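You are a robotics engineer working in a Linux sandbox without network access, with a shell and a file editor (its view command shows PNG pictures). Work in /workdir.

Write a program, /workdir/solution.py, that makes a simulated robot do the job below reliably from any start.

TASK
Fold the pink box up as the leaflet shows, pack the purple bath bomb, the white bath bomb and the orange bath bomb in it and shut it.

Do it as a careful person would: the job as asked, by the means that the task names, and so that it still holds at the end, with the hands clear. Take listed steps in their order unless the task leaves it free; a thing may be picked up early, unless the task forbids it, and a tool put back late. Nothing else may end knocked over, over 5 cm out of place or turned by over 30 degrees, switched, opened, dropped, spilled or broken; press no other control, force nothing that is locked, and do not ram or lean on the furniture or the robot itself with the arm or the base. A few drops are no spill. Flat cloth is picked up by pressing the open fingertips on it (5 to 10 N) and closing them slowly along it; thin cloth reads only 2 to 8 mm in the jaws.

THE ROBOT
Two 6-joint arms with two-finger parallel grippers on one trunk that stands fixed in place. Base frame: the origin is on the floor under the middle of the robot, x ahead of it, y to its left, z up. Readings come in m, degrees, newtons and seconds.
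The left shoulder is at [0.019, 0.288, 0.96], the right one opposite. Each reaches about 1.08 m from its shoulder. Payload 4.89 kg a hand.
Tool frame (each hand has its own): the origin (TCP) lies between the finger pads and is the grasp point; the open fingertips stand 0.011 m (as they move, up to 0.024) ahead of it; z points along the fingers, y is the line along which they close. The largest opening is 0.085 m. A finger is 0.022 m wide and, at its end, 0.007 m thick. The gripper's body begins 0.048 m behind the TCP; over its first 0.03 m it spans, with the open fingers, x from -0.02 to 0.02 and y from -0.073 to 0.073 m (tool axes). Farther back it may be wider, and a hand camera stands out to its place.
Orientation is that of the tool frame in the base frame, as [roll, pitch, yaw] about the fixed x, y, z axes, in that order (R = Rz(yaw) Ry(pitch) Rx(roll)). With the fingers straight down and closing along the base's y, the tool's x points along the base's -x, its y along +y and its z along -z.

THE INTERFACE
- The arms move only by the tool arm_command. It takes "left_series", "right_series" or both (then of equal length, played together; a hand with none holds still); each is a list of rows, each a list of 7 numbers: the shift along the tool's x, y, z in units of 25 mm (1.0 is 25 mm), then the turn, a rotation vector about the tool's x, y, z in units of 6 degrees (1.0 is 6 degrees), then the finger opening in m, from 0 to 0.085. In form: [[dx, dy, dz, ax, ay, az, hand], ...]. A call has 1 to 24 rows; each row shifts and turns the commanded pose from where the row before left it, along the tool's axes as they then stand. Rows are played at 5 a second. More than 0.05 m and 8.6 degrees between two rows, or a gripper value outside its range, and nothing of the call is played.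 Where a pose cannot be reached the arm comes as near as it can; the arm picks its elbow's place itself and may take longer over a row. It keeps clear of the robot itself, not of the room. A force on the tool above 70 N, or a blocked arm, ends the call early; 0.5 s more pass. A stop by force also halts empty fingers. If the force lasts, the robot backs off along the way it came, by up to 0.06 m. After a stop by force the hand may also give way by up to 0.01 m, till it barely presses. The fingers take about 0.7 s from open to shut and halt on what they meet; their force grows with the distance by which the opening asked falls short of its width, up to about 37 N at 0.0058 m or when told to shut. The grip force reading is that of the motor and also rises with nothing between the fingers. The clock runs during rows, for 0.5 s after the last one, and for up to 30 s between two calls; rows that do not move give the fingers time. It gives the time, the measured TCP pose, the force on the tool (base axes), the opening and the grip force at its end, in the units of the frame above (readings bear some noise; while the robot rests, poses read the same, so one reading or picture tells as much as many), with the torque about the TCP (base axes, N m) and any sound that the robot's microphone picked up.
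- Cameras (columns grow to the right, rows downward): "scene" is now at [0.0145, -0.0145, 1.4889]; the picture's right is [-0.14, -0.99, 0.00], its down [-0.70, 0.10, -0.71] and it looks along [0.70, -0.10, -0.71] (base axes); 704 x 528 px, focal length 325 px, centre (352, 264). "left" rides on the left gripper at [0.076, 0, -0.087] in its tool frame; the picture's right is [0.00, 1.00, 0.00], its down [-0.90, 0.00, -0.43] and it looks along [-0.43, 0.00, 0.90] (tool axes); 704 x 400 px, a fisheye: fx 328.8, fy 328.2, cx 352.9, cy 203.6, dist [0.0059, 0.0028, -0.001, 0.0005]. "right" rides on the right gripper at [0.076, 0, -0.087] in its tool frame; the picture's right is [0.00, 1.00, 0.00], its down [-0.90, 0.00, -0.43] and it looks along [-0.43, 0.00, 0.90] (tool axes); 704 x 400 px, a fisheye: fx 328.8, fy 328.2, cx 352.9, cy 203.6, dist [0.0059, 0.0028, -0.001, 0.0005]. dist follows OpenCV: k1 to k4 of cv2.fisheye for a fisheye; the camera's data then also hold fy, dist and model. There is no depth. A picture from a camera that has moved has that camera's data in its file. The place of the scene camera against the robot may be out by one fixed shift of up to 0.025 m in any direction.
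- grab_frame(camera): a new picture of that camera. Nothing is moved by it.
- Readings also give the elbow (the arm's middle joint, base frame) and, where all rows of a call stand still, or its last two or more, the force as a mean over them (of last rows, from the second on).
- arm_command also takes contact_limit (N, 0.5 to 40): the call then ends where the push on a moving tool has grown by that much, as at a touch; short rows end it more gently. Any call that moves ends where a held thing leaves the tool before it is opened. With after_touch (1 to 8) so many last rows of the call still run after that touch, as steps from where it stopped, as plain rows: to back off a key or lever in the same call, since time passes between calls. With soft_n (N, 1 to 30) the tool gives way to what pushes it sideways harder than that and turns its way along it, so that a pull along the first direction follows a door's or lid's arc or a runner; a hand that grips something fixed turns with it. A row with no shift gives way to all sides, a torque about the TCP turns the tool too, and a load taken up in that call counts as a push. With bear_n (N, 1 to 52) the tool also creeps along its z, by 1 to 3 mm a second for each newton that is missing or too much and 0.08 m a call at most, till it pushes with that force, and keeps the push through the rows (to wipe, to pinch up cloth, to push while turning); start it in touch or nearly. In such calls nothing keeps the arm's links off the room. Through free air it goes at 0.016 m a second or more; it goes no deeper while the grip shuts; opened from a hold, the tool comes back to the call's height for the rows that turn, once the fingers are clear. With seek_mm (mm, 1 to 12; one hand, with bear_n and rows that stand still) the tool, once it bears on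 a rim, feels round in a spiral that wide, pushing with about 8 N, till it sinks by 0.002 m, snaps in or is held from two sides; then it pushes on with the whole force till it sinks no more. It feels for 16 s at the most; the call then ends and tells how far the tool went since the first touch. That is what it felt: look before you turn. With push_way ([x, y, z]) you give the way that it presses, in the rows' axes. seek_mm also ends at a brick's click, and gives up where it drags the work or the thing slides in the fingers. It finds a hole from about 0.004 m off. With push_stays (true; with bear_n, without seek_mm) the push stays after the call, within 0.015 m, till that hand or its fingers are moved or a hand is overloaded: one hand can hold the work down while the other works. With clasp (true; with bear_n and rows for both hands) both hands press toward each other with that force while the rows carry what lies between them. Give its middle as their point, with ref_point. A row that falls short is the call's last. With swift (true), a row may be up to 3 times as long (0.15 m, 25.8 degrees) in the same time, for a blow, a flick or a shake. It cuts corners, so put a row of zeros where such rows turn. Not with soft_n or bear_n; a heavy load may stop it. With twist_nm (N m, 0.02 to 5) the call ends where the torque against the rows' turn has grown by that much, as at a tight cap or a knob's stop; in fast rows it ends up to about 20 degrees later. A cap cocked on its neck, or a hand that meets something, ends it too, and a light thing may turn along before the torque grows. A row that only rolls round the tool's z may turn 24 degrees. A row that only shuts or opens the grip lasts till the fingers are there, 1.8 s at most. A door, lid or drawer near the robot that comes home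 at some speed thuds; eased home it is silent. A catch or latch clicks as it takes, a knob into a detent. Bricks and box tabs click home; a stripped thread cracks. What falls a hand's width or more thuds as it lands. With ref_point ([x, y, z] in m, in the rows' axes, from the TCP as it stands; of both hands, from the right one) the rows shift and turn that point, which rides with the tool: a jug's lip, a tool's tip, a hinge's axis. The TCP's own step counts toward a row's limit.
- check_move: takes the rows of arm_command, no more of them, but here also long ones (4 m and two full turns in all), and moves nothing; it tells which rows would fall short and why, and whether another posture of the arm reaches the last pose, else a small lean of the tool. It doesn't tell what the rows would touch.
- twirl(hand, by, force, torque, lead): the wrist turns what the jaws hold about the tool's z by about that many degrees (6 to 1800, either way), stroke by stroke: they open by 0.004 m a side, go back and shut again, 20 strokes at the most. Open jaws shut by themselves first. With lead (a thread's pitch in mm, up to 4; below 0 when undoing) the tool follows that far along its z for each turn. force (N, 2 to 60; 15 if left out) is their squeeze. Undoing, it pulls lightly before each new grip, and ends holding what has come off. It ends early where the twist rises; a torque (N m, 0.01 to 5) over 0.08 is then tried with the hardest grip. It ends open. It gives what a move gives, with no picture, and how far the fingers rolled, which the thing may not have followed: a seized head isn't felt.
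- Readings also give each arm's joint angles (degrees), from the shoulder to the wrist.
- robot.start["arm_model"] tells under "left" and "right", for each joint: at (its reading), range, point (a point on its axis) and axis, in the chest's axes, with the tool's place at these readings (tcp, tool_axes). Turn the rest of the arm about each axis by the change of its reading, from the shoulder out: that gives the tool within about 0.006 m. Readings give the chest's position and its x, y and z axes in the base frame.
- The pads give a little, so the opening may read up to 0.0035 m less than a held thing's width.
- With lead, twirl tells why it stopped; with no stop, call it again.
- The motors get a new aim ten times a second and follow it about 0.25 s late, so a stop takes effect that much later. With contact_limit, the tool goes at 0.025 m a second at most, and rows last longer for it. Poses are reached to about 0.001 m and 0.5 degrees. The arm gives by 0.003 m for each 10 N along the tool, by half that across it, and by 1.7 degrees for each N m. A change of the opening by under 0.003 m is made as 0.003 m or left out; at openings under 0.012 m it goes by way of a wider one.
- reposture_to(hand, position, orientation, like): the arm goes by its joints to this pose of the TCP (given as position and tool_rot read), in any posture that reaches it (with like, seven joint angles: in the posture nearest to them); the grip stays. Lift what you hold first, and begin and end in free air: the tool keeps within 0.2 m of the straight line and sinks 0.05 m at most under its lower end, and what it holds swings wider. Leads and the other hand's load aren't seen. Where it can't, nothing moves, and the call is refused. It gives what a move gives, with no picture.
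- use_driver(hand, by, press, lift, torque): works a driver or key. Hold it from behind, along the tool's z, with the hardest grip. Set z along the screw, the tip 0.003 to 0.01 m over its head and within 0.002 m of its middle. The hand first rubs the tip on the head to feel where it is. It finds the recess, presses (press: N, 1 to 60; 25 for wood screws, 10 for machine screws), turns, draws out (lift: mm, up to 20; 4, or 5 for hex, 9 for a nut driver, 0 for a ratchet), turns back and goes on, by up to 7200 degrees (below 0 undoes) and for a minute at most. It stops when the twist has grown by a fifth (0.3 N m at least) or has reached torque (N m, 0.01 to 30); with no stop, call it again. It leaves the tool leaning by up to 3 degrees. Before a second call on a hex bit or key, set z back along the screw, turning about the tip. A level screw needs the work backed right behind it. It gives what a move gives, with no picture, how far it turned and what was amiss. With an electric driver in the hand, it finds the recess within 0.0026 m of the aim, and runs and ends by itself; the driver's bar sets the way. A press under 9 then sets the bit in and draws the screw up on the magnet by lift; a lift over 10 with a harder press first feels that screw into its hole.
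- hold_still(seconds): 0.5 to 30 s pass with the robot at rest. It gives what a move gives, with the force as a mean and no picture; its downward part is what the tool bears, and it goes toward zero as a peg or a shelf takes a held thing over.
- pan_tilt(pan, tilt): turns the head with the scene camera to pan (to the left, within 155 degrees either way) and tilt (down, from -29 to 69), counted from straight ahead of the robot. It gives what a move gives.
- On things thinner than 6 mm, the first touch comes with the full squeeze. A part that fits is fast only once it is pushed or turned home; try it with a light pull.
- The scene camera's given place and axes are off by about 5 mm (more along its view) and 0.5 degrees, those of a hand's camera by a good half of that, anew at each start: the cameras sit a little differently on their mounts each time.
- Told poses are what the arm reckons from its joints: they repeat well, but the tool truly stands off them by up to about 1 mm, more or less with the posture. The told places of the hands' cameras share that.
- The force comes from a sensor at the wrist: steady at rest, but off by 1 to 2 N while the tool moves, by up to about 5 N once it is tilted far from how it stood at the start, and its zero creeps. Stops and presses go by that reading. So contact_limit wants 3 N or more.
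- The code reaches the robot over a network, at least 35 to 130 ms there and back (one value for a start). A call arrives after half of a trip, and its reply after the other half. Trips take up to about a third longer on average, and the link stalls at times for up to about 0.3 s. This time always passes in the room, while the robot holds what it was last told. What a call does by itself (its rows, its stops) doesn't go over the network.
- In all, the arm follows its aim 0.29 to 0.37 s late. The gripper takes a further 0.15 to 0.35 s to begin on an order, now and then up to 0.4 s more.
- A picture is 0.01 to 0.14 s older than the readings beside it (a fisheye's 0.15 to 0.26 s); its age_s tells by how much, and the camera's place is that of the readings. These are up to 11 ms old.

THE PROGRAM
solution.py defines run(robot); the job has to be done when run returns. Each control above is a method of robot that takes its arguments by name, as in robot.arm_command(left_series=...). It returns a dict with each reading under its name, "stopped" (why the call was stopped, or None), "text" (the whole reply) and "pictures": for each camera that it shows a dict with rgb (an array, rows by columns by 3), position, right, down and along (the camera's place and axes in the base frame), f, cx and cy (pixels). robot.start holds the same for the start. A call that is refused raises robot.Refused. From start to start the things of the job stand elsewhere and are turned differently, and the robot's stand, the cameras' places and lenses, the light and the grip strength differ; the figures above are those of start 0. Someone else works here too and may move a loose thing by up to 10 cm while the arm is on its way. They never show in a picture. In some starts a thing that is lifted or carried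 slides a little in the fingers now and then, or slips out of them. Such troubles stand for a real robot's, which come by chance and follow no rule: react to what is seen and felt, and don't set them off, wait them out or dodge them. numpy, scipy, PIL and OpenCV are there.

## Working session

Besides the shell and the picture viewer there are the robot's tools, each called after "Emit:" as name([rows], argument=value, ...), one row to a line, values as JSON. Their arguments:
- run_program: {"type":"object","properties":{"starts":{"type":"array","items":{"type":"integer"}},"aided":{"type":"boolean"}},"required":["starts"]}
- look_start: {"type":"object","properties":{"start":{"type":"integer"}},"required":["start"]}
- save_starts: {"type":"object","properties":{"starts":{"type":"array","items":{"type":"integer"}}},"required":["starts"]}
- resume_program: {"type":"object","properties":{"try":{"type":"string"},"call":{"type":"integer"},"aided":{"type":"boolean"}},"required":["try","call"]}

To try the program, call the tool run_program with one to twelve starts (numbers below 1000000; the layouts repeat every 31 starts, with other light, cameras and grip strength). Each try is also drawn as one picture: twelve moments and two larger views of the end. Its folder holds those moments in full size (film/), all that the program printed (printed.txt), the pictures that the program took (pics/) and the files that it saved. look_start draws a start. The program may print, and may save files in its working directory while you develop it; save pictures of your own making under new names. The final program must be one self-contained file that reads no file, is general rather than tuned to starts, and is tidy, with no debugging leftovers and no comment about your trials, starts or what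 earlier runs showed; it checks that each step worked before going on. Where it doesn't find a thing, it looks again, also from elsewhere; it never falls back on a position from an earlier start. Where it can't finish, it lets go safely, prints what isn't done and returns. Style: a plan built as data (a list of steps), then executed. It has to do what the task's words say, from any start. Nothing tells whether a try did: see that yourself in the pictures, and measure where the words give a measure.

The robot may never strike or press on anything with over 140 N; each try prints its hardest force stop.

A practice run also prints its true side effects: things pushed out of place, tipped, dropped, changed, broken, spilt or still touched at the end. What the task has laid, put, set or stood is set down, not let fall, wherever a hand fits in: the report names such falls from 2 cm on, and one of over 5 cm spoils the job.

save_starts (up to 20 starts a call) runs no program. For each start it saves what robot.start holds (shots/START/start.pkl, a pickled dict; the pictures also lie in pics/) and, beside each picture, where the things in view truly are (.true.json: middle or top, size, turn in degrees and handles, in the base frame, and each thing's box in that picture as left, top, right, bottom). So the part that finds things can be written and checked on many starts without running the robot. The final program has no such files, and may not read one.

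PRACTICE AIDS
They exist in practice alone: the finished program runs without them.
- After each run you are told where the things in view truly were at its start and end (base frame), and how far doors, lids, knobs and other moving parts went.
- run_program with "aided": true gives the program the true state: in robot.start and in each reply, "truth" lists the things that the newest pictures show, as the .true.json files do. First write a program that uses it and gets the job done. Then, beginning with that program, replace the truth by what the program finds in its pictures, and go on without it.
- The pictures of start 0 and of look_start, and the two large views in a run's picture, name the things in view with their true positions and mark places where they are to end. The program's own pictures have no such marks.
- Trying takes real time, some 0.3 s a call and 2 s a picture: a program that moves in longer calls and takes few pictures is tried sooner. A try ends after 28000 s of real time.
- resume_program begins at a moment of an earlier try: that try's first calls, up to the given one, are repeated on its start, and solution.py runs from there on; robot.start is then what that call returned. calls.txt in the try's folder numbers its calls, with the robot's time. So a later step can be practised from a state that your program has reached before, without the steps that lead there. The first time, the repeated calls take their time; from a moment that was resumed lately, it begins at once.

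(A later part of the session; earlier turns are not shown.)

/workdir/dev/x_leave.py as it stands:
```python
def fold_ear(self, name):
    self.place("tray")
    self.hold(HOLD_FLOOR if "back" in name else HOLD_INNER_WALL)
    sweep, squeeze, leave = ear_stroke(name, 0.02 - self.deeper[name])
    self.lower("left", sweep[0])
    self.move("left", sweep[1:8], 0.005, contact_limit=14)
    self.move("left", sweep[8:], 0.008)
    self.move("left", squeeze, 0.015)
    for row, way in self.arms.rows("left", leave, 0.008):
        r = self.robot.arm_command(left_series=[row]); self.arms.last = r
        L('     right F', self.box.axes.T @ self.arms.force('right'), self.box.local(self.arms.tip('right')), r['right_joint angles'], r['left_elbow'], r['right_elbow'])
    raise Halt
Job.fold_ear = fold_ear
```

```bash
cd /workdir; ./lg 060 | cut -c1-220 | head -60
```

```text
#### /workdir/runs/060_start42
== 5 fold in the far front ear (call 90, real 298s)
  91 233s travel<park l[-136.8 293.4 360.7] F[0.5 -0.4 0.1] g0 ns:88 fs:87 nbe:88 nfe:-15 fbe:86 ffe:-13
  92 234s release<hold r[-2.8 -2.8 13.4] F[-2.4 0.3 -0.1] g0
  93 236s travel<press r[-0.8 -176.6 74.8] F[-2.3 0.8 0.5] g0
  94 240s press<hold r[-0.1 -176.3 12.4] F[-2.7 0.9 0.2] g0
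  95 241s press<hold r[-0.1 -176.3 4.4] F[-12.6 -2.7 37.5] g0
  96 242s press<hold r[-0.0 -176.3 4.5] F[-3.9 1.7 39.4] g0
  97 245s view<look l[10.5 -0.3 180.7] F[-0.0 -0.2 0.5] g0
 * see left ok mis0.000 @(0.697,0.066,0.7394,0.2) err[-1.0 -0.8 -0.6]0.05 ns:87 fs:87 nbe:87/88 nfe:-15 fbe:85/86 ffe:-14/-13 cpu0.3
  99 250s travel<travel l[146.1 -117.2 39.9] F[0.9 0.6 0.8] g12
  100 251s lower<fold_ear l[146.1 -118.7 12.6] F[0.9 0.7 0.6] g12
  101 255s fold_ear<action l[93.8 -124.7 19.1] F[1.8 -0.3 1.2] g60 fs:92 ffe:65
  102 259s fold_ear<action l[70.0 -63.8 22.9] F[5.5 -3.3 0.8] g35 ffe:140 FW:-1
  103 265s fold_ear<action l[74.6 -61.9 23.7] F[3.0 0.7 2.9] g21 box[-2.8 1.1]0.8 ffe:157 FW:0
  104 266s fold_ear<action l[73.8 -61.9 23.2] F[11.3 -0.4 10.8] g22 box[-2.8 1.1]0.8 ffe:155
     right F [-4.691   2.3182 39.5   ] [ 0.0015 -0.1744  0.0045] [2.0, 44.7, 0.0, 96.4, 142.6, 54.3, 1.8] [0.3711, 0.314, 1.2301] [0.359, -0.4029, 1.2619]
  105 267s fold_ear<action l[70.9 -61.4 22.0] F[17.6 2.7 17.0] g23 box[-6.2 0.5]1.8 ffe:154
     right F [-5.5941  1.5217 39.7   ] [ 0.0009 -0.1748  0.0045] [2.0, 44.7, 0.0, 96.3, 142.2, 54.3, 1.4] [0.3699, 0.315, 1.231] [0.358, -0.4029, 1.2619]
  106 268s fold_ear<action l[65.4 -61.3 13.5] F[17.5 5.1 13.7] g24 box[-17.2 -1.2]4.7 ffe:158
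     right F [-9.7065 -1.6624 40.    ] [-0.0006 -0.1759  0.0043] [1.9, 44.5, 0.0, 96.4, 141.9, 54.5, 1.3] [0.371, 0.3139, 1.23] [0.358, -0.4029, 1.263]
  107 269s fold_ear<action l[60.4 -60.9 9.0] F[18.9 8.5 15.3] g23 box[-24.6 -2.2]6.8
     right F [-12.1166  -4.2531  40.9   ] [-0.0011 -0.1763  0.0043] [1.9, 44.5, 0.0, 96.4, 141.7, 54.6, 1.2] [0.37, 0.3131, 1.2299] [0.358, -0.4029, 1.263]
  108 270s fold_ear<action l[57.3 -60.4 8.6] F[24.4 8.5 23.5] g25 box[-28.8 -3.2]8.1
     right F [-12.9177  -4.55    41.1   ] [-0.0011 -0.1765  0.0043] [1.9, 44.5, 0.0, 96.4, 141.7, 54.6, 1.2] [0.369, 0.3142, 1.2321] [0.357, -0.4029, 1.2631]
  109 272s fold_ear<action l[54.1 -60.1 8.2] F[27.3 13.0 32.1] g26 box[-32.6 -4.6]9.2
     right F [-13.2243  -6.2488  40.4   ] [-0.0013 -0.177   0.0043] [1.9, 44.5, 0.0, 96.5, 141.7, 54.7, 1.3] [0.368, 0.3138, 1.2331] [0.357, -0.4029, 1.2631]
  110 272s fold_ear<action l[51.1 -59.7 7.8] F[33.4 13.2 39.5] g28 box[-36.0 -5.6]10.0
     right F [-13.9297  -7.6461  40.5   ] [-0.0015 -0.1776  0.0042] [1.9, 44.4, 0.0, 96.5, 141.6, 54.7, 1.2] [0.3672, 0.314, 1.2351] [0.357, -0.4029, 1.2631]
  111 274s fold_ear<action l[48.1 -59.4 7.7] F[36.9 15.7 49.7] g27 box[-39.5 -6.9]11.2
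     right F [-14.5321  -8.2437  40.1   ] [-0.0017 -0.178   0.0042] [1.8, 44.4, 0.0, 96.5, 141.6, 54.8, 1.3] [0.365, 0.3142, 1.236] [0.3572, -0.403, 1.264]
  112 275s fold_ear<action l[48.1 -58.6 8.0] F[-0.7 3.2 6.6] g20 r[-1.8 -178.8 5.3] F[-5.6 -1.2 6.8] g0 box[-46.7 -9.1]13.2 fs:91 ffe:172 stopped in row 1 (left hand): the force on the tool passed its limit at 71 N (the 
     right F [-5.6046 -1.1783  6.8   ] [-0.0018 -0.1788  0.0053] [1.8, 44.2, 0.0, 96.5, 141.1, 54.8, 1.0] [0.3639, 0.3148, 1.2381] [0.356, -0.4042, 1.265]
  113 276s fold_ear<action l[46.6 -58.9 7.0] F[8.0 3.1 11.7] g22 box[-46.7 -9.1]13.2 fs:92
     right F [-5.3027 -0.6794  5.5   ] [-0.0014 -0.1786  0.0054] [1.8, 44.2, 0.0, 96.6, 141.4, 54.8, 1.1] [0.364, 0.3141, 1.2381] [0.356, -0.4042, 1.265]
  114 277s fold_ear<action l[43.6 -58.9 6.2] F[12.4 3.9 21.3] g24 box[-50.3 -10.1]14.1
     right F [-4.8031 -0.7814  5.4   ] [-0.0013 -0.1787  0.0055] [1.8, 44.2, 0.0, 96.6, 141.4, 54.8, 1.1] [0.363, 0.314, 1.239] [0.356, -0.4042, 1.265]
  115 278s fold_ear<action l[40.3 -59.5 5.3] F[16.0 5.7 29.5] g26 box[-53.5 -11.5]14.4
     right F [-3.9066 -1.6849  5.3   ] [-0.0013 -0.1789  0.0054] [1.8, 44.2, 0.0, 96.6, 141.4, 54.9, 1.1] [0.3619, 0.3141, 1.2399] [0.356, -0.4042, 1.265]
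  116 279s fold_ear<action l[36.7 -60.2 4.9] F[19.4 6.4 37.9] g28 box[-57.1 -12.7]15.0
     right F [-4.1042 -1.0841  5.1   ] [-0.0015 -0.1789  0.0054] [1.8, 44.2, 0.0, 96.6, 141.4, 54.9, 1.1] [0.3611, 0.3139, 1.2412] [0.356, -0.4042, 1.265]
  117 280s fold_ear<action l[33.2 -60.8 3.7] F[23.0 6.2 46.1] g30 box[-60.3 -13.9]15.3
     right F [-4.5027 -0.6825  5.    ] [-0.0017 -0.1787  0.0055] [1.8, 44.2, 0.0, 96.6, 141.4, 54.8, 1.1] [0.36, 0.313, 1.2421] [0.356, -0.4042, 1.265]
  118 281s fold_ear<action l[30.5 -61.8 2.8] F[25.7 7.8 53.7] g33 box[-63.1 -14.7]15.6
     right F [-4.5023 -0.5826  4.9   ] [-0.0018 -0.1786  0.0055] [1.8, 44.2, 0.0, 96.6, 141.4, 54.8, 1.1] [0.36, 0.313, 1.2421] [0.356, -0.4042, 1.265]
  119 282s fold_ear<action l[26.2 -63.0 0.7] F[27.1 8.4 58.7] g37 box[-67.5 -16.2]16.5
     right F [-4.4019 -0.4829  4.6   ] [-0.0018 -0.1786  0.0055] [1.8, 44.2, 0.0, 96.6, 141.4, 54.8, 1.1] [0.3591, 0.312, 1.2421] [0.356, -0.4042, 1.265]
  120 283s fold_ear<action l[23.5 -64.2 0.2] F[0.2 -0.9 6.1] g38 r[-1.3 -179.1 5.8] F[-3.3 0.2 4.0] g0 box[-70.1 -18.0]16.9 stopped in row 1 (left hand): the force on the tool passed its limit at 72 N (the readings are f
     right F [-3.2992  0.2128  4.    ] [-0.0013 -0.1791  0.0058] [1.8, 44.1, 0.0, 96.6, 141.5, 54.8, 1.2] [0.358, 0.312, 1.243] [0.3549, -0.404, 1.265]
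  121 284s fold_ear<action l[22.9 -64.1 2.1] F[8.4 1.3 18.0] g35 box[-70.5 -18.0]16.4
     right F [-2.8008 -0.1891  2.8   ] [-0.0018 -0.179   0.0057] [1.8, 44.1, 0.0, 96.8, 141.5, 54.9, 1.2] [0.3569, 0.3132, 1.2451] [0.3549, -0.404, 1.265]
  122 284s fold_ear<action l[21.0 -64.7 2.1] F[13.5 2.7 28.0] g35 box[-72.5 -17.8]15.9
     right F [-3.8     0.0147  2.9   ] [-0.002  -0.1789  0.0058] [1.8, 44.1, 0.0, 96.7, 141.4, 54.9, 1.2] [0.356, 0.312, 1.2451] [0.3549, -0.404, 1.265]
  123 286s fold_ear<action l[18.0 -66.0 1.6] F[15.6 3.5 37.3] g36 box[-75.1 -17.4]15.0
     right F [-3.1    0.012  2.1  ] [-0.0019 -0.179   0.0058] [1.8, 44.1, 0.0, 96.7, 141.5, 54.8, 1.2] [0.356, 0.312, 1.2451] [0.3549, -0.404, 1.265]
  124 286s fold_ear<action l[16.9 -66.3 1.3] F[21.1 4.4 48.6] g37 box[-76.3 -17.2]14.8
     right F [-3.6    0.014  1.9  ] [-0.0021 -0.1789  0.0058] [1.8, 44.1, 0.0, 96.7, 141.5, 54.9, 1.2] [0.356, 0.3112, 1.2449] [0.3549, -0.404, 1.265]
  125 287s fold_ear<action l[13.7 -67.4 0.8] F[23.8 5.8 56.8] g39 box[-79.3 -17.6]14.5
     right F [-3.1996  0.1124  1.3   ] [-0.0021 -0.1789  0.0058] [1.8, 44.1, 0.0, 96.7, 141.5, 54.9, 1.2] [0.355, 0.3102, 1.2449] [0.3549, -0.404, 1.265]
  126 288s fold_ear<action l[10.4 -68.8 -1.6] F[26.8 5.4 61.5] g44 box[-82.3 -18.0]14.1
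```

View /workdir/runs/060_start42/film.png

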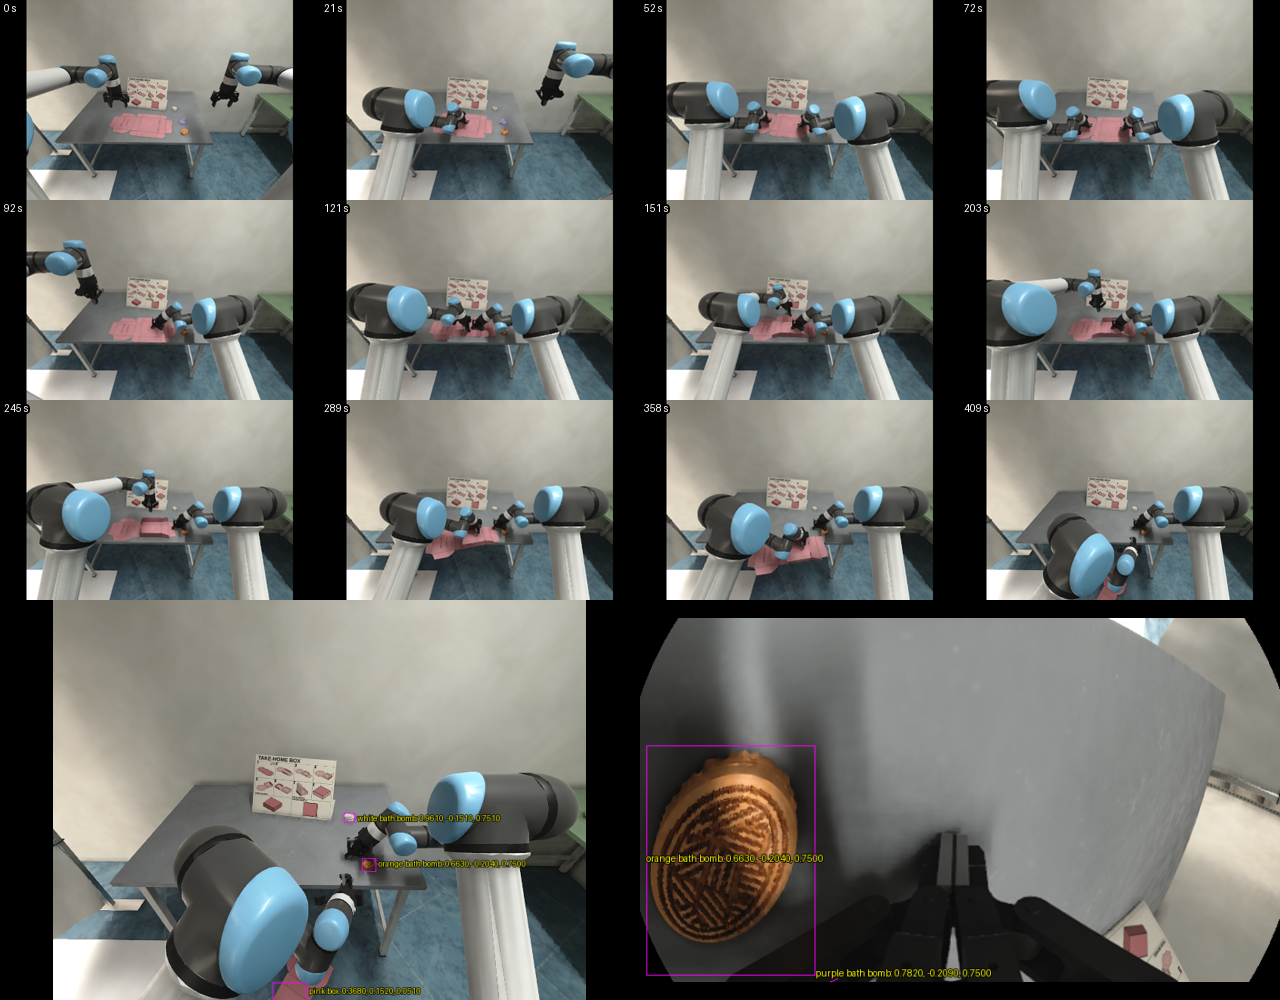

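```bash
cd /workdir; sed -i 's/self.arms.rows("left", leave, 0.008)/self.arms.rows("left", [self.box.way(w) for w in leave], 0.008)/; s/^    raise Halt/        if r["stopped"]: break\n    raise Halt/' dev/x_leave.py; sed -i "s/, r\['right_joint angles'\], r\['left_elbow'\], r\['right_elbow'\])/)/" dev/x_leave.py; cat dev/x_leave.py; ./build resume=059_start42:90 extra=dev/x_leave.py
```

```text
def fold_ear(self, name):
    self.place("tray")
    self.hold(HOLD_FLOOR if "back" in name else HOLD_INNER_WALL)
    sweep, squeeze, leave = ear_stroke(name, 0.02 - self.deeper[name])
    self.lower("left", sweep[0])
    self.move("left", sweep[1:8], 0.005, contact_limit=14)
    self.move("left", sweep[8:], 0.008)
    self.move("left", squeeze, 0.015)
    for row, way in self.arms.rows("left", [self.box.way(w) for w in leave], 0.008):
        r = self.robot.arm_command(left_series=[row]); self.arms.last = r
        L('     right F', self.box.axes.T @ self.arms.force('right'), self.box.local(self.arms.tip('right')))
        if r["stopped"]: break
    raise Halt
Job.fold_ear = fold_ear
1883 lines 266354 bytes
```

Emit:
resume_program(try="059_start42", call=90, aided=true)

```text
start 42: the program ran to its end; ended at 285 s after 32 calls; force stops 0; side effects: kueh box inner is still touched; picture: runs/061_start42/film.png
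truly, at the start (base frame, m): pink box middle [0.748, 0.088, 0.741], turned -6.0 degrees; purple bath bomb middle [0.782, -0.209, 0.75], turned -96.0 degrees; pink box inside top [0.748, 0.089, 0.743], turned -6.0 degrees; white bath bomb middle [0.961, -0.151, 0.751], turned 79.0 degrees; orange bath bomb middle [0.663, -0.204, 0.75], turned -48.0 degrees; pink box left back ear middle [0.654, 0.21, 0.741], turned to 0.0 degrees (shut 90.0, open 0.0); pink box left lid wing middle [0.676, 0.32, 0.741], turned to 0.0 degrees (shut 90.0, open 0.0); pink box left side middle [0.641, 0.099, 0.741], turned to -0.0 degrees (shut 90.0, open 0.0); pink box back wall middle [0.76, 0.199, 0.741], turned to -0.0 degrees (shut 90.0, open 0.0); pink box lid middle [0.772, 0.306, 0.741], turned to 0.0 degrees (shut 90.0, open 0.0); pink box lid flap middle [0.783, 0.408, 0.741], turned to 0.0 degrees (shut 90.0, open 0.0); pink box right lid wing middle [0.868, 0.299, 0.741], turned to 0.0 degrees (shut 90.0, open 0.0); pink box right back ear middle [0.866, 0.187, 0.741], turned to 0.0 degrees (shut 90.0, open 0.0); pink box left front ear middle [0.629, -0.012, 0.741], turned to -0.0 degrees (shut 90.0, open 0.0); pink box right side middle [0.854, 0.076, 0.741], turned to -0.0 degrees (shut 90.0, open 0.0); pink box front wall middle [0.736, -0.024, 0.741], turned to -0.0 degrees (shut 90.0, open 0.0)
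truly, at the end (base frame, m): pink box middle [0.694, 0.067, 0.742], turned 1.0 degrees; purple bath bomb middle [0.782, -0.209, 0.75], turned -96.0 degrees; pink box inside top [0.694, 0.069, 0.743], turned 1.0 degrees; white bath bomb middle [0.961, -0.151, 0.751], turned 79.0 degrees; orange bath bomb middle [0.663, -0.204, 0.75], turned -48.0 degrees; pink box inner wall middle [0.698, -0.102, 0.741], turned to 0.3 degrees (shut 90.0, open 0.0); pink box wall top middle [0.697, -0.074, 0.741], turned to -0.2 degrees (shut 90.0, open 0.0); pink box front wall middle [0.697, -0.045, 0.742], turned to -0.1 degrees (shut 90.0, open 0.0); pink box right front ear middle [0.749, -0.014, 0.768], turned to 92.0 degrees (shut 90.0, open 0.0); pink box left front ear middle [0.607, -0.046, 0.767], turned to -15.2 degrees (shut 90.0, open 0.0); pink box right side middle [0.777, 0.069, 0.767], turned to 87.6 degrees (shut 90.0, open 0.0); pink box left side middle [0.612, 0.066, 0.767], turned to 87.7 degrees (shut 90.0, open 0.0); pink box right back ear middle [0.747, 0.154, 0.768], turned to 85.8 degrees (shut 90.0, open 0.0); pink box left back ear middle [0.639, 0.15, 0.768], turned to 88.3 degrees (shut 90.0, open 0.0); pink box back wall middle [0.692, 0.18, 0.742], turned to -0.1 degrees (shut 90.0, open 0.0); leaflet middle [1.07, 0.134, 0.873], turned -100.0 degrees
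truly, parts that move: pink box left back ear turns from 90 (shut) to 0 (open) degrees: 0 at the start, 0 to 88.4 on the way, 88.3 at the end; pink box left lid wing turns from 90 (shut) to 0 (open) degrees: 0 at the start, 0 to 0.2 on the way, 0.2 at the end; pink box left side turns from 90 (shut) to 0 (open) degrees: -0 at the start, -0 to 87.7 on the way, 87.7 at the end; pink box back wall turns from 90 (shut) to 0 (open) degrees: -0 at the start, -3.1 to 0.3 on the way, -0.1 at the end; pink box lid turns from 90 (shut) to 0 (open) degrees: 0 at the start, -0.3 to 0 on the way, -0 at the end; pink box lid flap turns from 90 (shut) to 0 (open) degrees: 0 at the start, 0 to 0.3 on the way, 0.3 at the end; pink box right lid wing turns from 90 (shut) to 0 (open) degrees: 0 at the start, 0 to 0.2 on the way, 0.2 at the end; pink box right back ear turns from 90 (shut) to 0 (open) degrees: 0 at the start, 0 to 85.8 on the way, 85.8 at the end
```

```bash
cd /workdir; ./lg 061 103 | cut -c1-150 | paste - - | cut -c1-220
```

```text
#### /workdir/runs/061_start42	  103 265s fold_ear<action l[74.4 -61.9 23.2] F[3.0 1.1 2.9] g20 box[-3.0 1.3]0.8 ffe:158
  104 266s fold_ear<action l[74.4 -61.9 23.2] F[3.1 1.2 3.0] g20 box[-3.0 1.3]0.8	     right F [-3.8918  2.2145 36.8   ] [ 0.001  -0.1738  0.0045]
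  105 267s fold_ear<action l[72.4 -62.3 22.1] F[3.8 2.1 0.7] g25 box[-3.0 1.3]0.8 ffe:151	     right F [-4.0933  1.8153 37.    ] [ 0.001  -0.1738  0.0045]
  106 269s fold_ear<action l[69.7 -63.0 22.0] F[6.0 -0.2 0.2] g30 box[-3.0 1.3]0.8 ffe:144	     right F [-4.4925  2.0168 37.3   ] [ 0.001  -0.1739  0.0045]
  107 271s fold_ear<action l[67.6 -62.8 21.7] F[4.6 -0.4 -0.1] g34 box[-3.2 1.3]0.8 ffe:140	     right F [-4.2925  2.016  37.1   ] [ 0.001  -0.1739  0.0045]
  108 272s fold_ear<action l[67.7 -67.8 22.8] F[5.8 4.3 1.0] g35 box[-3.2 0.9]1.0 ffe:139 FW:4 BW:-2	     right F [-4.4944  1.5168 37.2   ] [ 0.001  -0.1739  0.0045]
  109 272s fold_ear<action l[67.7 -74.1 22.6] F[6.2 4.7 1.1] g35 box[-3.2 0.9]1.0 ffe:134	     right F [-4.7936  1.7179 36.9   ] [ 0.001  -0.1739  0.0045]
  110 273s fold_ear<action l[67.7 -81.4 22.8] F[4.8 3.4 1.7] g35 box[-3.2 1.1]1.0 ffe:126	     right F [-4.2944  1.516  36.6   ] [ 0.001  -0.1739  0.0045]
  111 274s fold_ear<action l[67.7 -87.6 23.7] F[4.7 3.7 0.8] g35 box[-3.2 0.9]1.0 ffe:119	     right F [-4.2955  1.216  36.7   ] [ 0.001  -0.1739  0.0045]
  112 275s fold_ear<action l[67.3 -93.7 24.5] F[5.0 3.8 0.5] g35 box[-3.2 0.9]1.0 ffe:109	     right F [-4.2948  1.416  37.    ] [ 0.001  -0.1739  0.0045]
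  113 276s fold_ear<action l[67.5 -100.0 25.3] F[4.4 3.1 0.3] g34 box[-3.2 1.1]1.0 ffe:104 FW:3	     right F [-4.2929  1.916  37.2   ] [ 0.001  -0.1739  0.0045]
  114 277s fold_ear<action l[66.9 -107.2 27.0] F[0.9 0.9 0.3] g33 box[-3.2 1.3]0.8 fs:88 ffe:92 FW:0 BW:0	     right F [-4.1933  1.8156 37.    ] [ 0.001  -0.1739  0.0045]
  115 278s fold_ear<action l[67.3 -109.2 34.8] F[1.0 0.8 -0.1] g33 box[-3.2 1.3]0.8	     right F [-3.8929  1.9145 36.4   ] [ 0.001  -0.1739  0.0045]
  116 279s fold_ear<action l[67.7 -109.9 42.6] F[1.2 0.3 0.1] g33 box[-3.2 1.3]0.8	     right F [-4.194   1.6156 36.6   ] [ 0.001  -0.1739  0.0045]
  117 280s fold_ear<action l[68.5 -111.4 50.5] F[0.9 0.6 0.0] g33 box[-3.2 1.3]0.8	     right F [-3.8933  1.8145 36.4   ] [ 0.001  -0.1739  0.0045]
  118 281s fold_ear<action l[69.1 -112.8 58.3] F[0.9 0.6 -0.1] g33 box[-3.2 1.3]0.8	     right F [-3.9929  1.9149 36.4   ] [ 0.001  -0.1739  0.0045]
  119 282s fold_ear<action l[69.4 -113.5 66.3] F[0.8 0.5 -0.2] g33 box[-3.2 1.3]0.8	     right F [-3.9933  1.8149 36.8   ] [ 0.001  -0.1739  0.0045]
  120 283s fold_ear<action l[70.6 -115.5 74.2] F[0.9 0.9 -0.1] g33 box[-3.2 1.3]0.8	     right F [-4.0936  1.7153 36.7   ] [ 0.001  -0.1739  0.0045]
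  121 284s fold_ear<action l[70.3 -116.4 81.8] F[0.9 0.8 -0.2] g33 box[-3.2 1.3]0.8	     right F [-3.9936  1.7149 36.3   ] [ 0.001  -0.1739  0.0045]
  122 285s fold_ear<action l[71.1 -118.2 89.9] F[0.9 0.6 0.1] g33 box[-3.2 1.3]0.8	     right F [-3.9918  2.2149 36.8   ] [ 0.001  -0.1739  0.0045]
!! Halt	== end real 81s {'ns': 87.7, 'fs': 87.6, 'nbe': 88.3, 'nfe': -15.2, 'fbe': 85.8, 'ffe': 92.0, 'FW': -0.1, 'wt': -0.2, 'iw': 0.3, 'BW': -0.1}
```

```bash
cd /workdir; for s in 41 42 43 44 45 46 47 49 51 52; do echo "#$s"; ./lg 059_start$s | awk '/^== 9 /{p=1} /^== 11 /{p=0} p' | grep -E "meet_edge<prise|prise<fold|Retry|see left" | sed -E 's/meet_edge<prise/me/; s/prise<fold/PR/; s/ g0//; s/ [0-9]+s / /; s/ \* see left ok mis[0-9.]* (@[^ ]*) (err[^n]*).*/ \1 \2/' | awk '/ me /{l=$0; next} {if(l)print l; l=""; print}' | awk '/ PR /{c++; if(c%2==0) next} {print}' | cut -c1-100 | paste -s -d'|' | sed 's/  */ /g'; done
```

```text
#41
 @(0.697,0.151,0.7397,5.3) err[0.7 1.0 -0.3]0.27 | 151 me l[-124.9 224.2 1.5] F[-12.4 0.7 2.4]| 152 PR l[-100.1 224.7 37.6] F[-17.0 0.6 16.8] box[-0.2 -1.3]-0.9 nw:58| @(0.697,0.149,0.7397,4.0) err[0.5 0.4 -0.3]0.29 | 163 me l[122.7 225.6 3.0] F[12.0 1.6 2.6] box[-2.0 -0.3]0.0| 164 PR l[101.2 226.6 35.6] F[16.6 1.4 12.3] box[-3.2 -0.1]0.7 fw:52| @(0.694,0.149,0.7397,4.9) err[-0.2 0.7 -0.3]0.14 
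#42
 @(0.689,0.067,0.7394,2.1) err[-0.6 0.3 -0.6]0.07 | 174 me l[-124.6 225.5 1.3] F[-11.8 1.9 4.7]| 175 PR l[-100.2 225.4 36.4] F[-19.5 0.8 21.1] box[1.1 -1.2]-0.8 nw:56| @(0.689,0.066,0.7394,0.9) err[-0.3 0.8 -0.6]0.27 | 187 me l[122.2 225.5 2.9] F[14.6 2.0 2.1]| 188 PR l[101.8 226.5 36.0] F[18.2 3.1 14.7] fw:52| @(0.687,0.067,0.7394,1.8) err[-0.5 1.0 -0.6]0.23 
#43
 @(0.751,0.076,0.7398,2.7) err[-0.1 1.8 -0.2]-0.09 | 158 me l[-125.2 224.9 2.4] F[-13.0 -0.4 3.7]| 159 PR l[-98.3 225.0 39.0] F[-14.8 0.3 18.0] box[0.5 -2.2]-0.6 nw:62| @(0.751,0.076,0.7398,1.8) err[-0.5 2.3 -0.2]-0.06 | 170 me l[123.1 225.6 2.9] F[13.6 0.5 3.6]| 171 PR l[100.3 226.2 37.0] F[16.8 1.8 13.9] box[-1.5 -1.9]0.9 fw:54| @(0.749,0.076,0.7398,2.7) err[-0.9 2.3 -0.2]-0.04 
#44
 @(0.735,0.090,0.7396,0.3) err[-0.2 -0.5 -0.4]-0.04 | @(0.736,0.091,0.7396,0.3) err[0.4 0.3 -0.4]0.13 | 145 me l[-123.7 224.1 1.7] F[-13.5 1.2 4.9]| 146 PR l[-99.8 224.4 36.8] F[-17.8 -0.7 18.9] box[0.6 -1.1]-1.1 nw:57| @(0.737,0.089,0.7396,-0.9) err[0.8 0.2 -0.4]0.31 | 157 me l[123.5 225.0 2.9] F[12.8 -0.9 4.3]| 158 PR l[100.7 225.9 37.0] F[16.6 0.9 13.5] box[-2.5 -0.1]0.7 fw:53| @(0.735,0.090,0.7396,-0.1) err[0.2 0.3 -0.4]0.10 
#45
 @(0.741,0.049,0.7397,-0.7) err[-0.2 0.3 -0.3]-0.24 | 169 me l[-124.4 225.2 3.0] F[-13.5 2.0 4.6]| 170 PR l[-95.7 224.7 33.3] F[-1.0 0.3 -1.0] nw:6| @(0.742,0.048,0.7397,-1.3) err[-0.4 -0.3 -0.3]-0.18 |!! Retry the near wing slipped off the finger| 177 me l[-125.3 225.0 2.8] F[-14.4 2.0 5.3] nw:5| 178 PR l[-97.5 225.0 38.3] F[-11.5 1.2 15.2] nw:67| @(0.742,0.048,0.7397,-1.6) err[-0.4 -0.3 -0.3]-0.18 | 189 me l[123.3 225.5 2.9] F[11.5 0.1 4.0]| 190 PR l[94.1 224.4 27.2] F[-0.7 0.6 -0.2] box[-1.4 0.4]1.0 fw:7| @(0.740,0.048,0.7397,-0.8) err[-0.2 -0.3 -0.3]-0.11 |!! Retry the far wing slipped off the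 finger| 207 me l[122.6 224.8 6.7] F[15.4 -1.3 1.5] box[1.3 0.8]0.8 fw:10| 208 PR l[98.3 224.6 38.0] F[9.4 -1.1 10.6] box[1.2 0.8]0.9 fw:65| @(0.741,0.048,0.7397,-0.1) err[-1.1 -0.4 -0.3]-0.15 
#46
 @(0.737,0.087,0.7393,0.5) err[0.2 0.0 -0.7]0.22 | @(0.739,0.087,0.7393,1.0) err[1.8 -0.7 -0.7]0.58 | 147 me l[-123.9 225.1 1.7] F[-15.0 1.6 5.9] box[-1.6 0.5]-0.8| 148 PR l[-100.8 225.1 35.7] F[-20.4 2.1 20.7] box[-0.7 -0.3]-1.5 nw:54| @(0.738,0.086,0.7393,-0.4) err[0.2 -0.3 -0.7]0.20 | 159 me l[123.7 225.8 3.1] F[13.2 1.1 4.6]| 160 PR l[101.3 226.9 36.9] F[16.1 3.7 14.0] box[-2.0 0.3]0.5 fw:54| @(0.736,0.086,0.7393,0.3) err[-0.7 -0.1 -0.7]0.04 
#47
 @(0.730,0.127,0.7397,-0.4) err[-0.4 -0.5 -0.3]0.08 | 149 me l[-124.5 224.9 2.7] F[-11.4 1.0 6.6]| 150 PR l[-95.5 224.9 32.4] F[-0.2 -0.6 0.5] nw:6| @(0.731,0.127,0.7397,-0.9) err[-1.0 -0.5 -0.3]-0.12 |!! Retry the near wing slipped off the finger| 167 me l[-122.4 225.0 2.9] F[-17.4 0.9 6.1]| 168 PR l[-96.7 225.3 37.1] F[-13.6 -0.7 18.5] box[-0.1 -0.5]-1.0 nw:64| @(0.730,0.125,0.7397,-2.0) err[-0.4 -0.7 -0.3]0.08 | 180 me l[121.3 226.0 2.7] F[13.4 2.0 1.5]| 181 PR l[100.5 226.1 36.0] F[17.8 1.7 14.4] box[-2.5 1.3]0.9 fw:52| @(0.726,0.126,0.7397,-1.1) err[-1.1 -0.5 -0.3]-0.07 
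#49
 @(0.725,0.051,0.7393,0.7) err[-0.9 0.4 -0.7]-0.19 | 157 me l[-123.3 225.3 1.3] F[-12.1 2.3 1.4]| 158 PR l[-99.8 225.2 36.1] F[-19.2 2.3 19.2] box[2.8 -1.1]-0.6 nw:55| @(0.727,0.050,0.7393,-0.6) err[-0.5 0.2 -0.7]-0.15 | 169 me l[121.7 226.0 2.8] F[12.8 1.1 1.1]| 170 PR l[100.7 226.5 35.9] F[15.1 3.7 12.2] box[-1.8 -0.1]1.0 fw:53| @(0.725,0.050,0.7393,0.3) err[-0.9 1.0 -0.7]-0.18 
#51
 @(0.687,0.130,0.7398,-3.9) err[0.9 -0.4 -0.2]0.18 | 165 me l[-125.2 224.2 2.6] F[-13.1 0.3 7.2]| 166 PR l[-100.4 224.7 38.1] F[-17.8 1.6 18.8] nw:58| @(0.688,0.129,0.7398,-5.2) err[0.7 -0.4 -0.2]0.17 | 177 me l[122.2 225.7 2.9] F[12.7 0.9 4.9]| 178 PR l[101.2 226.7 35.3] F[18.0 3.1 14.3] box[-3.4 0.7]0.8 fw:51| @(0.685,0.130,0.7398,-4.3) err[0.2 -0.2 -0.2]-0.02 
#52
 @(0.710,0.142,0.7398,-3.1) err[0.1 0.3 -0.2]-0.14 | 145 me l[-124.8 225.0 2.9] F[-13.7 0.9 7.5]| 146 PR l[-94.9 224.4 32.4] F[0.2 0.2 -0.3] nw:6| @(0.711,0.141,0.7398,-3.6) err[0.1 0.2 -0.2]-0.05 |!! Retry the near wing slipped off the finger| 160 me l[-123.4 224.1 3.1] F[-12.4 0.9 1.1]| 161 PR l[-96.9 224.3 38.2] F[-10.7 -0.4 14.7] nw:66| @(0.711,0.141,0.7398,-4.3) err[0.1 0.1 -0.2]-0.06 | 172 me l[122.6 225.1 3.1] F[12.7 1.6 2.1]| 173 PR l[94.2 224.4 28.0] F[0.4 -0.2 -0.1] box[-2.4 -0.0]0.8 fw:6| @(0.708,0.142,0.7398,-3.6) err[-0.3 0.6 -0.2]-0.10 |!! Retry the far wing slipped off the finger| 180 me l[125.4 225.2 3.3] F[15.9 0.6 3.8]| 181 PR l[99.7 225.9 37.3] F[12.3 1.9 13.6] fw:63| @(0.709,0.142,0.7398,-3.1) err[-0.2 0.2 -0.2]-0.05 
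```

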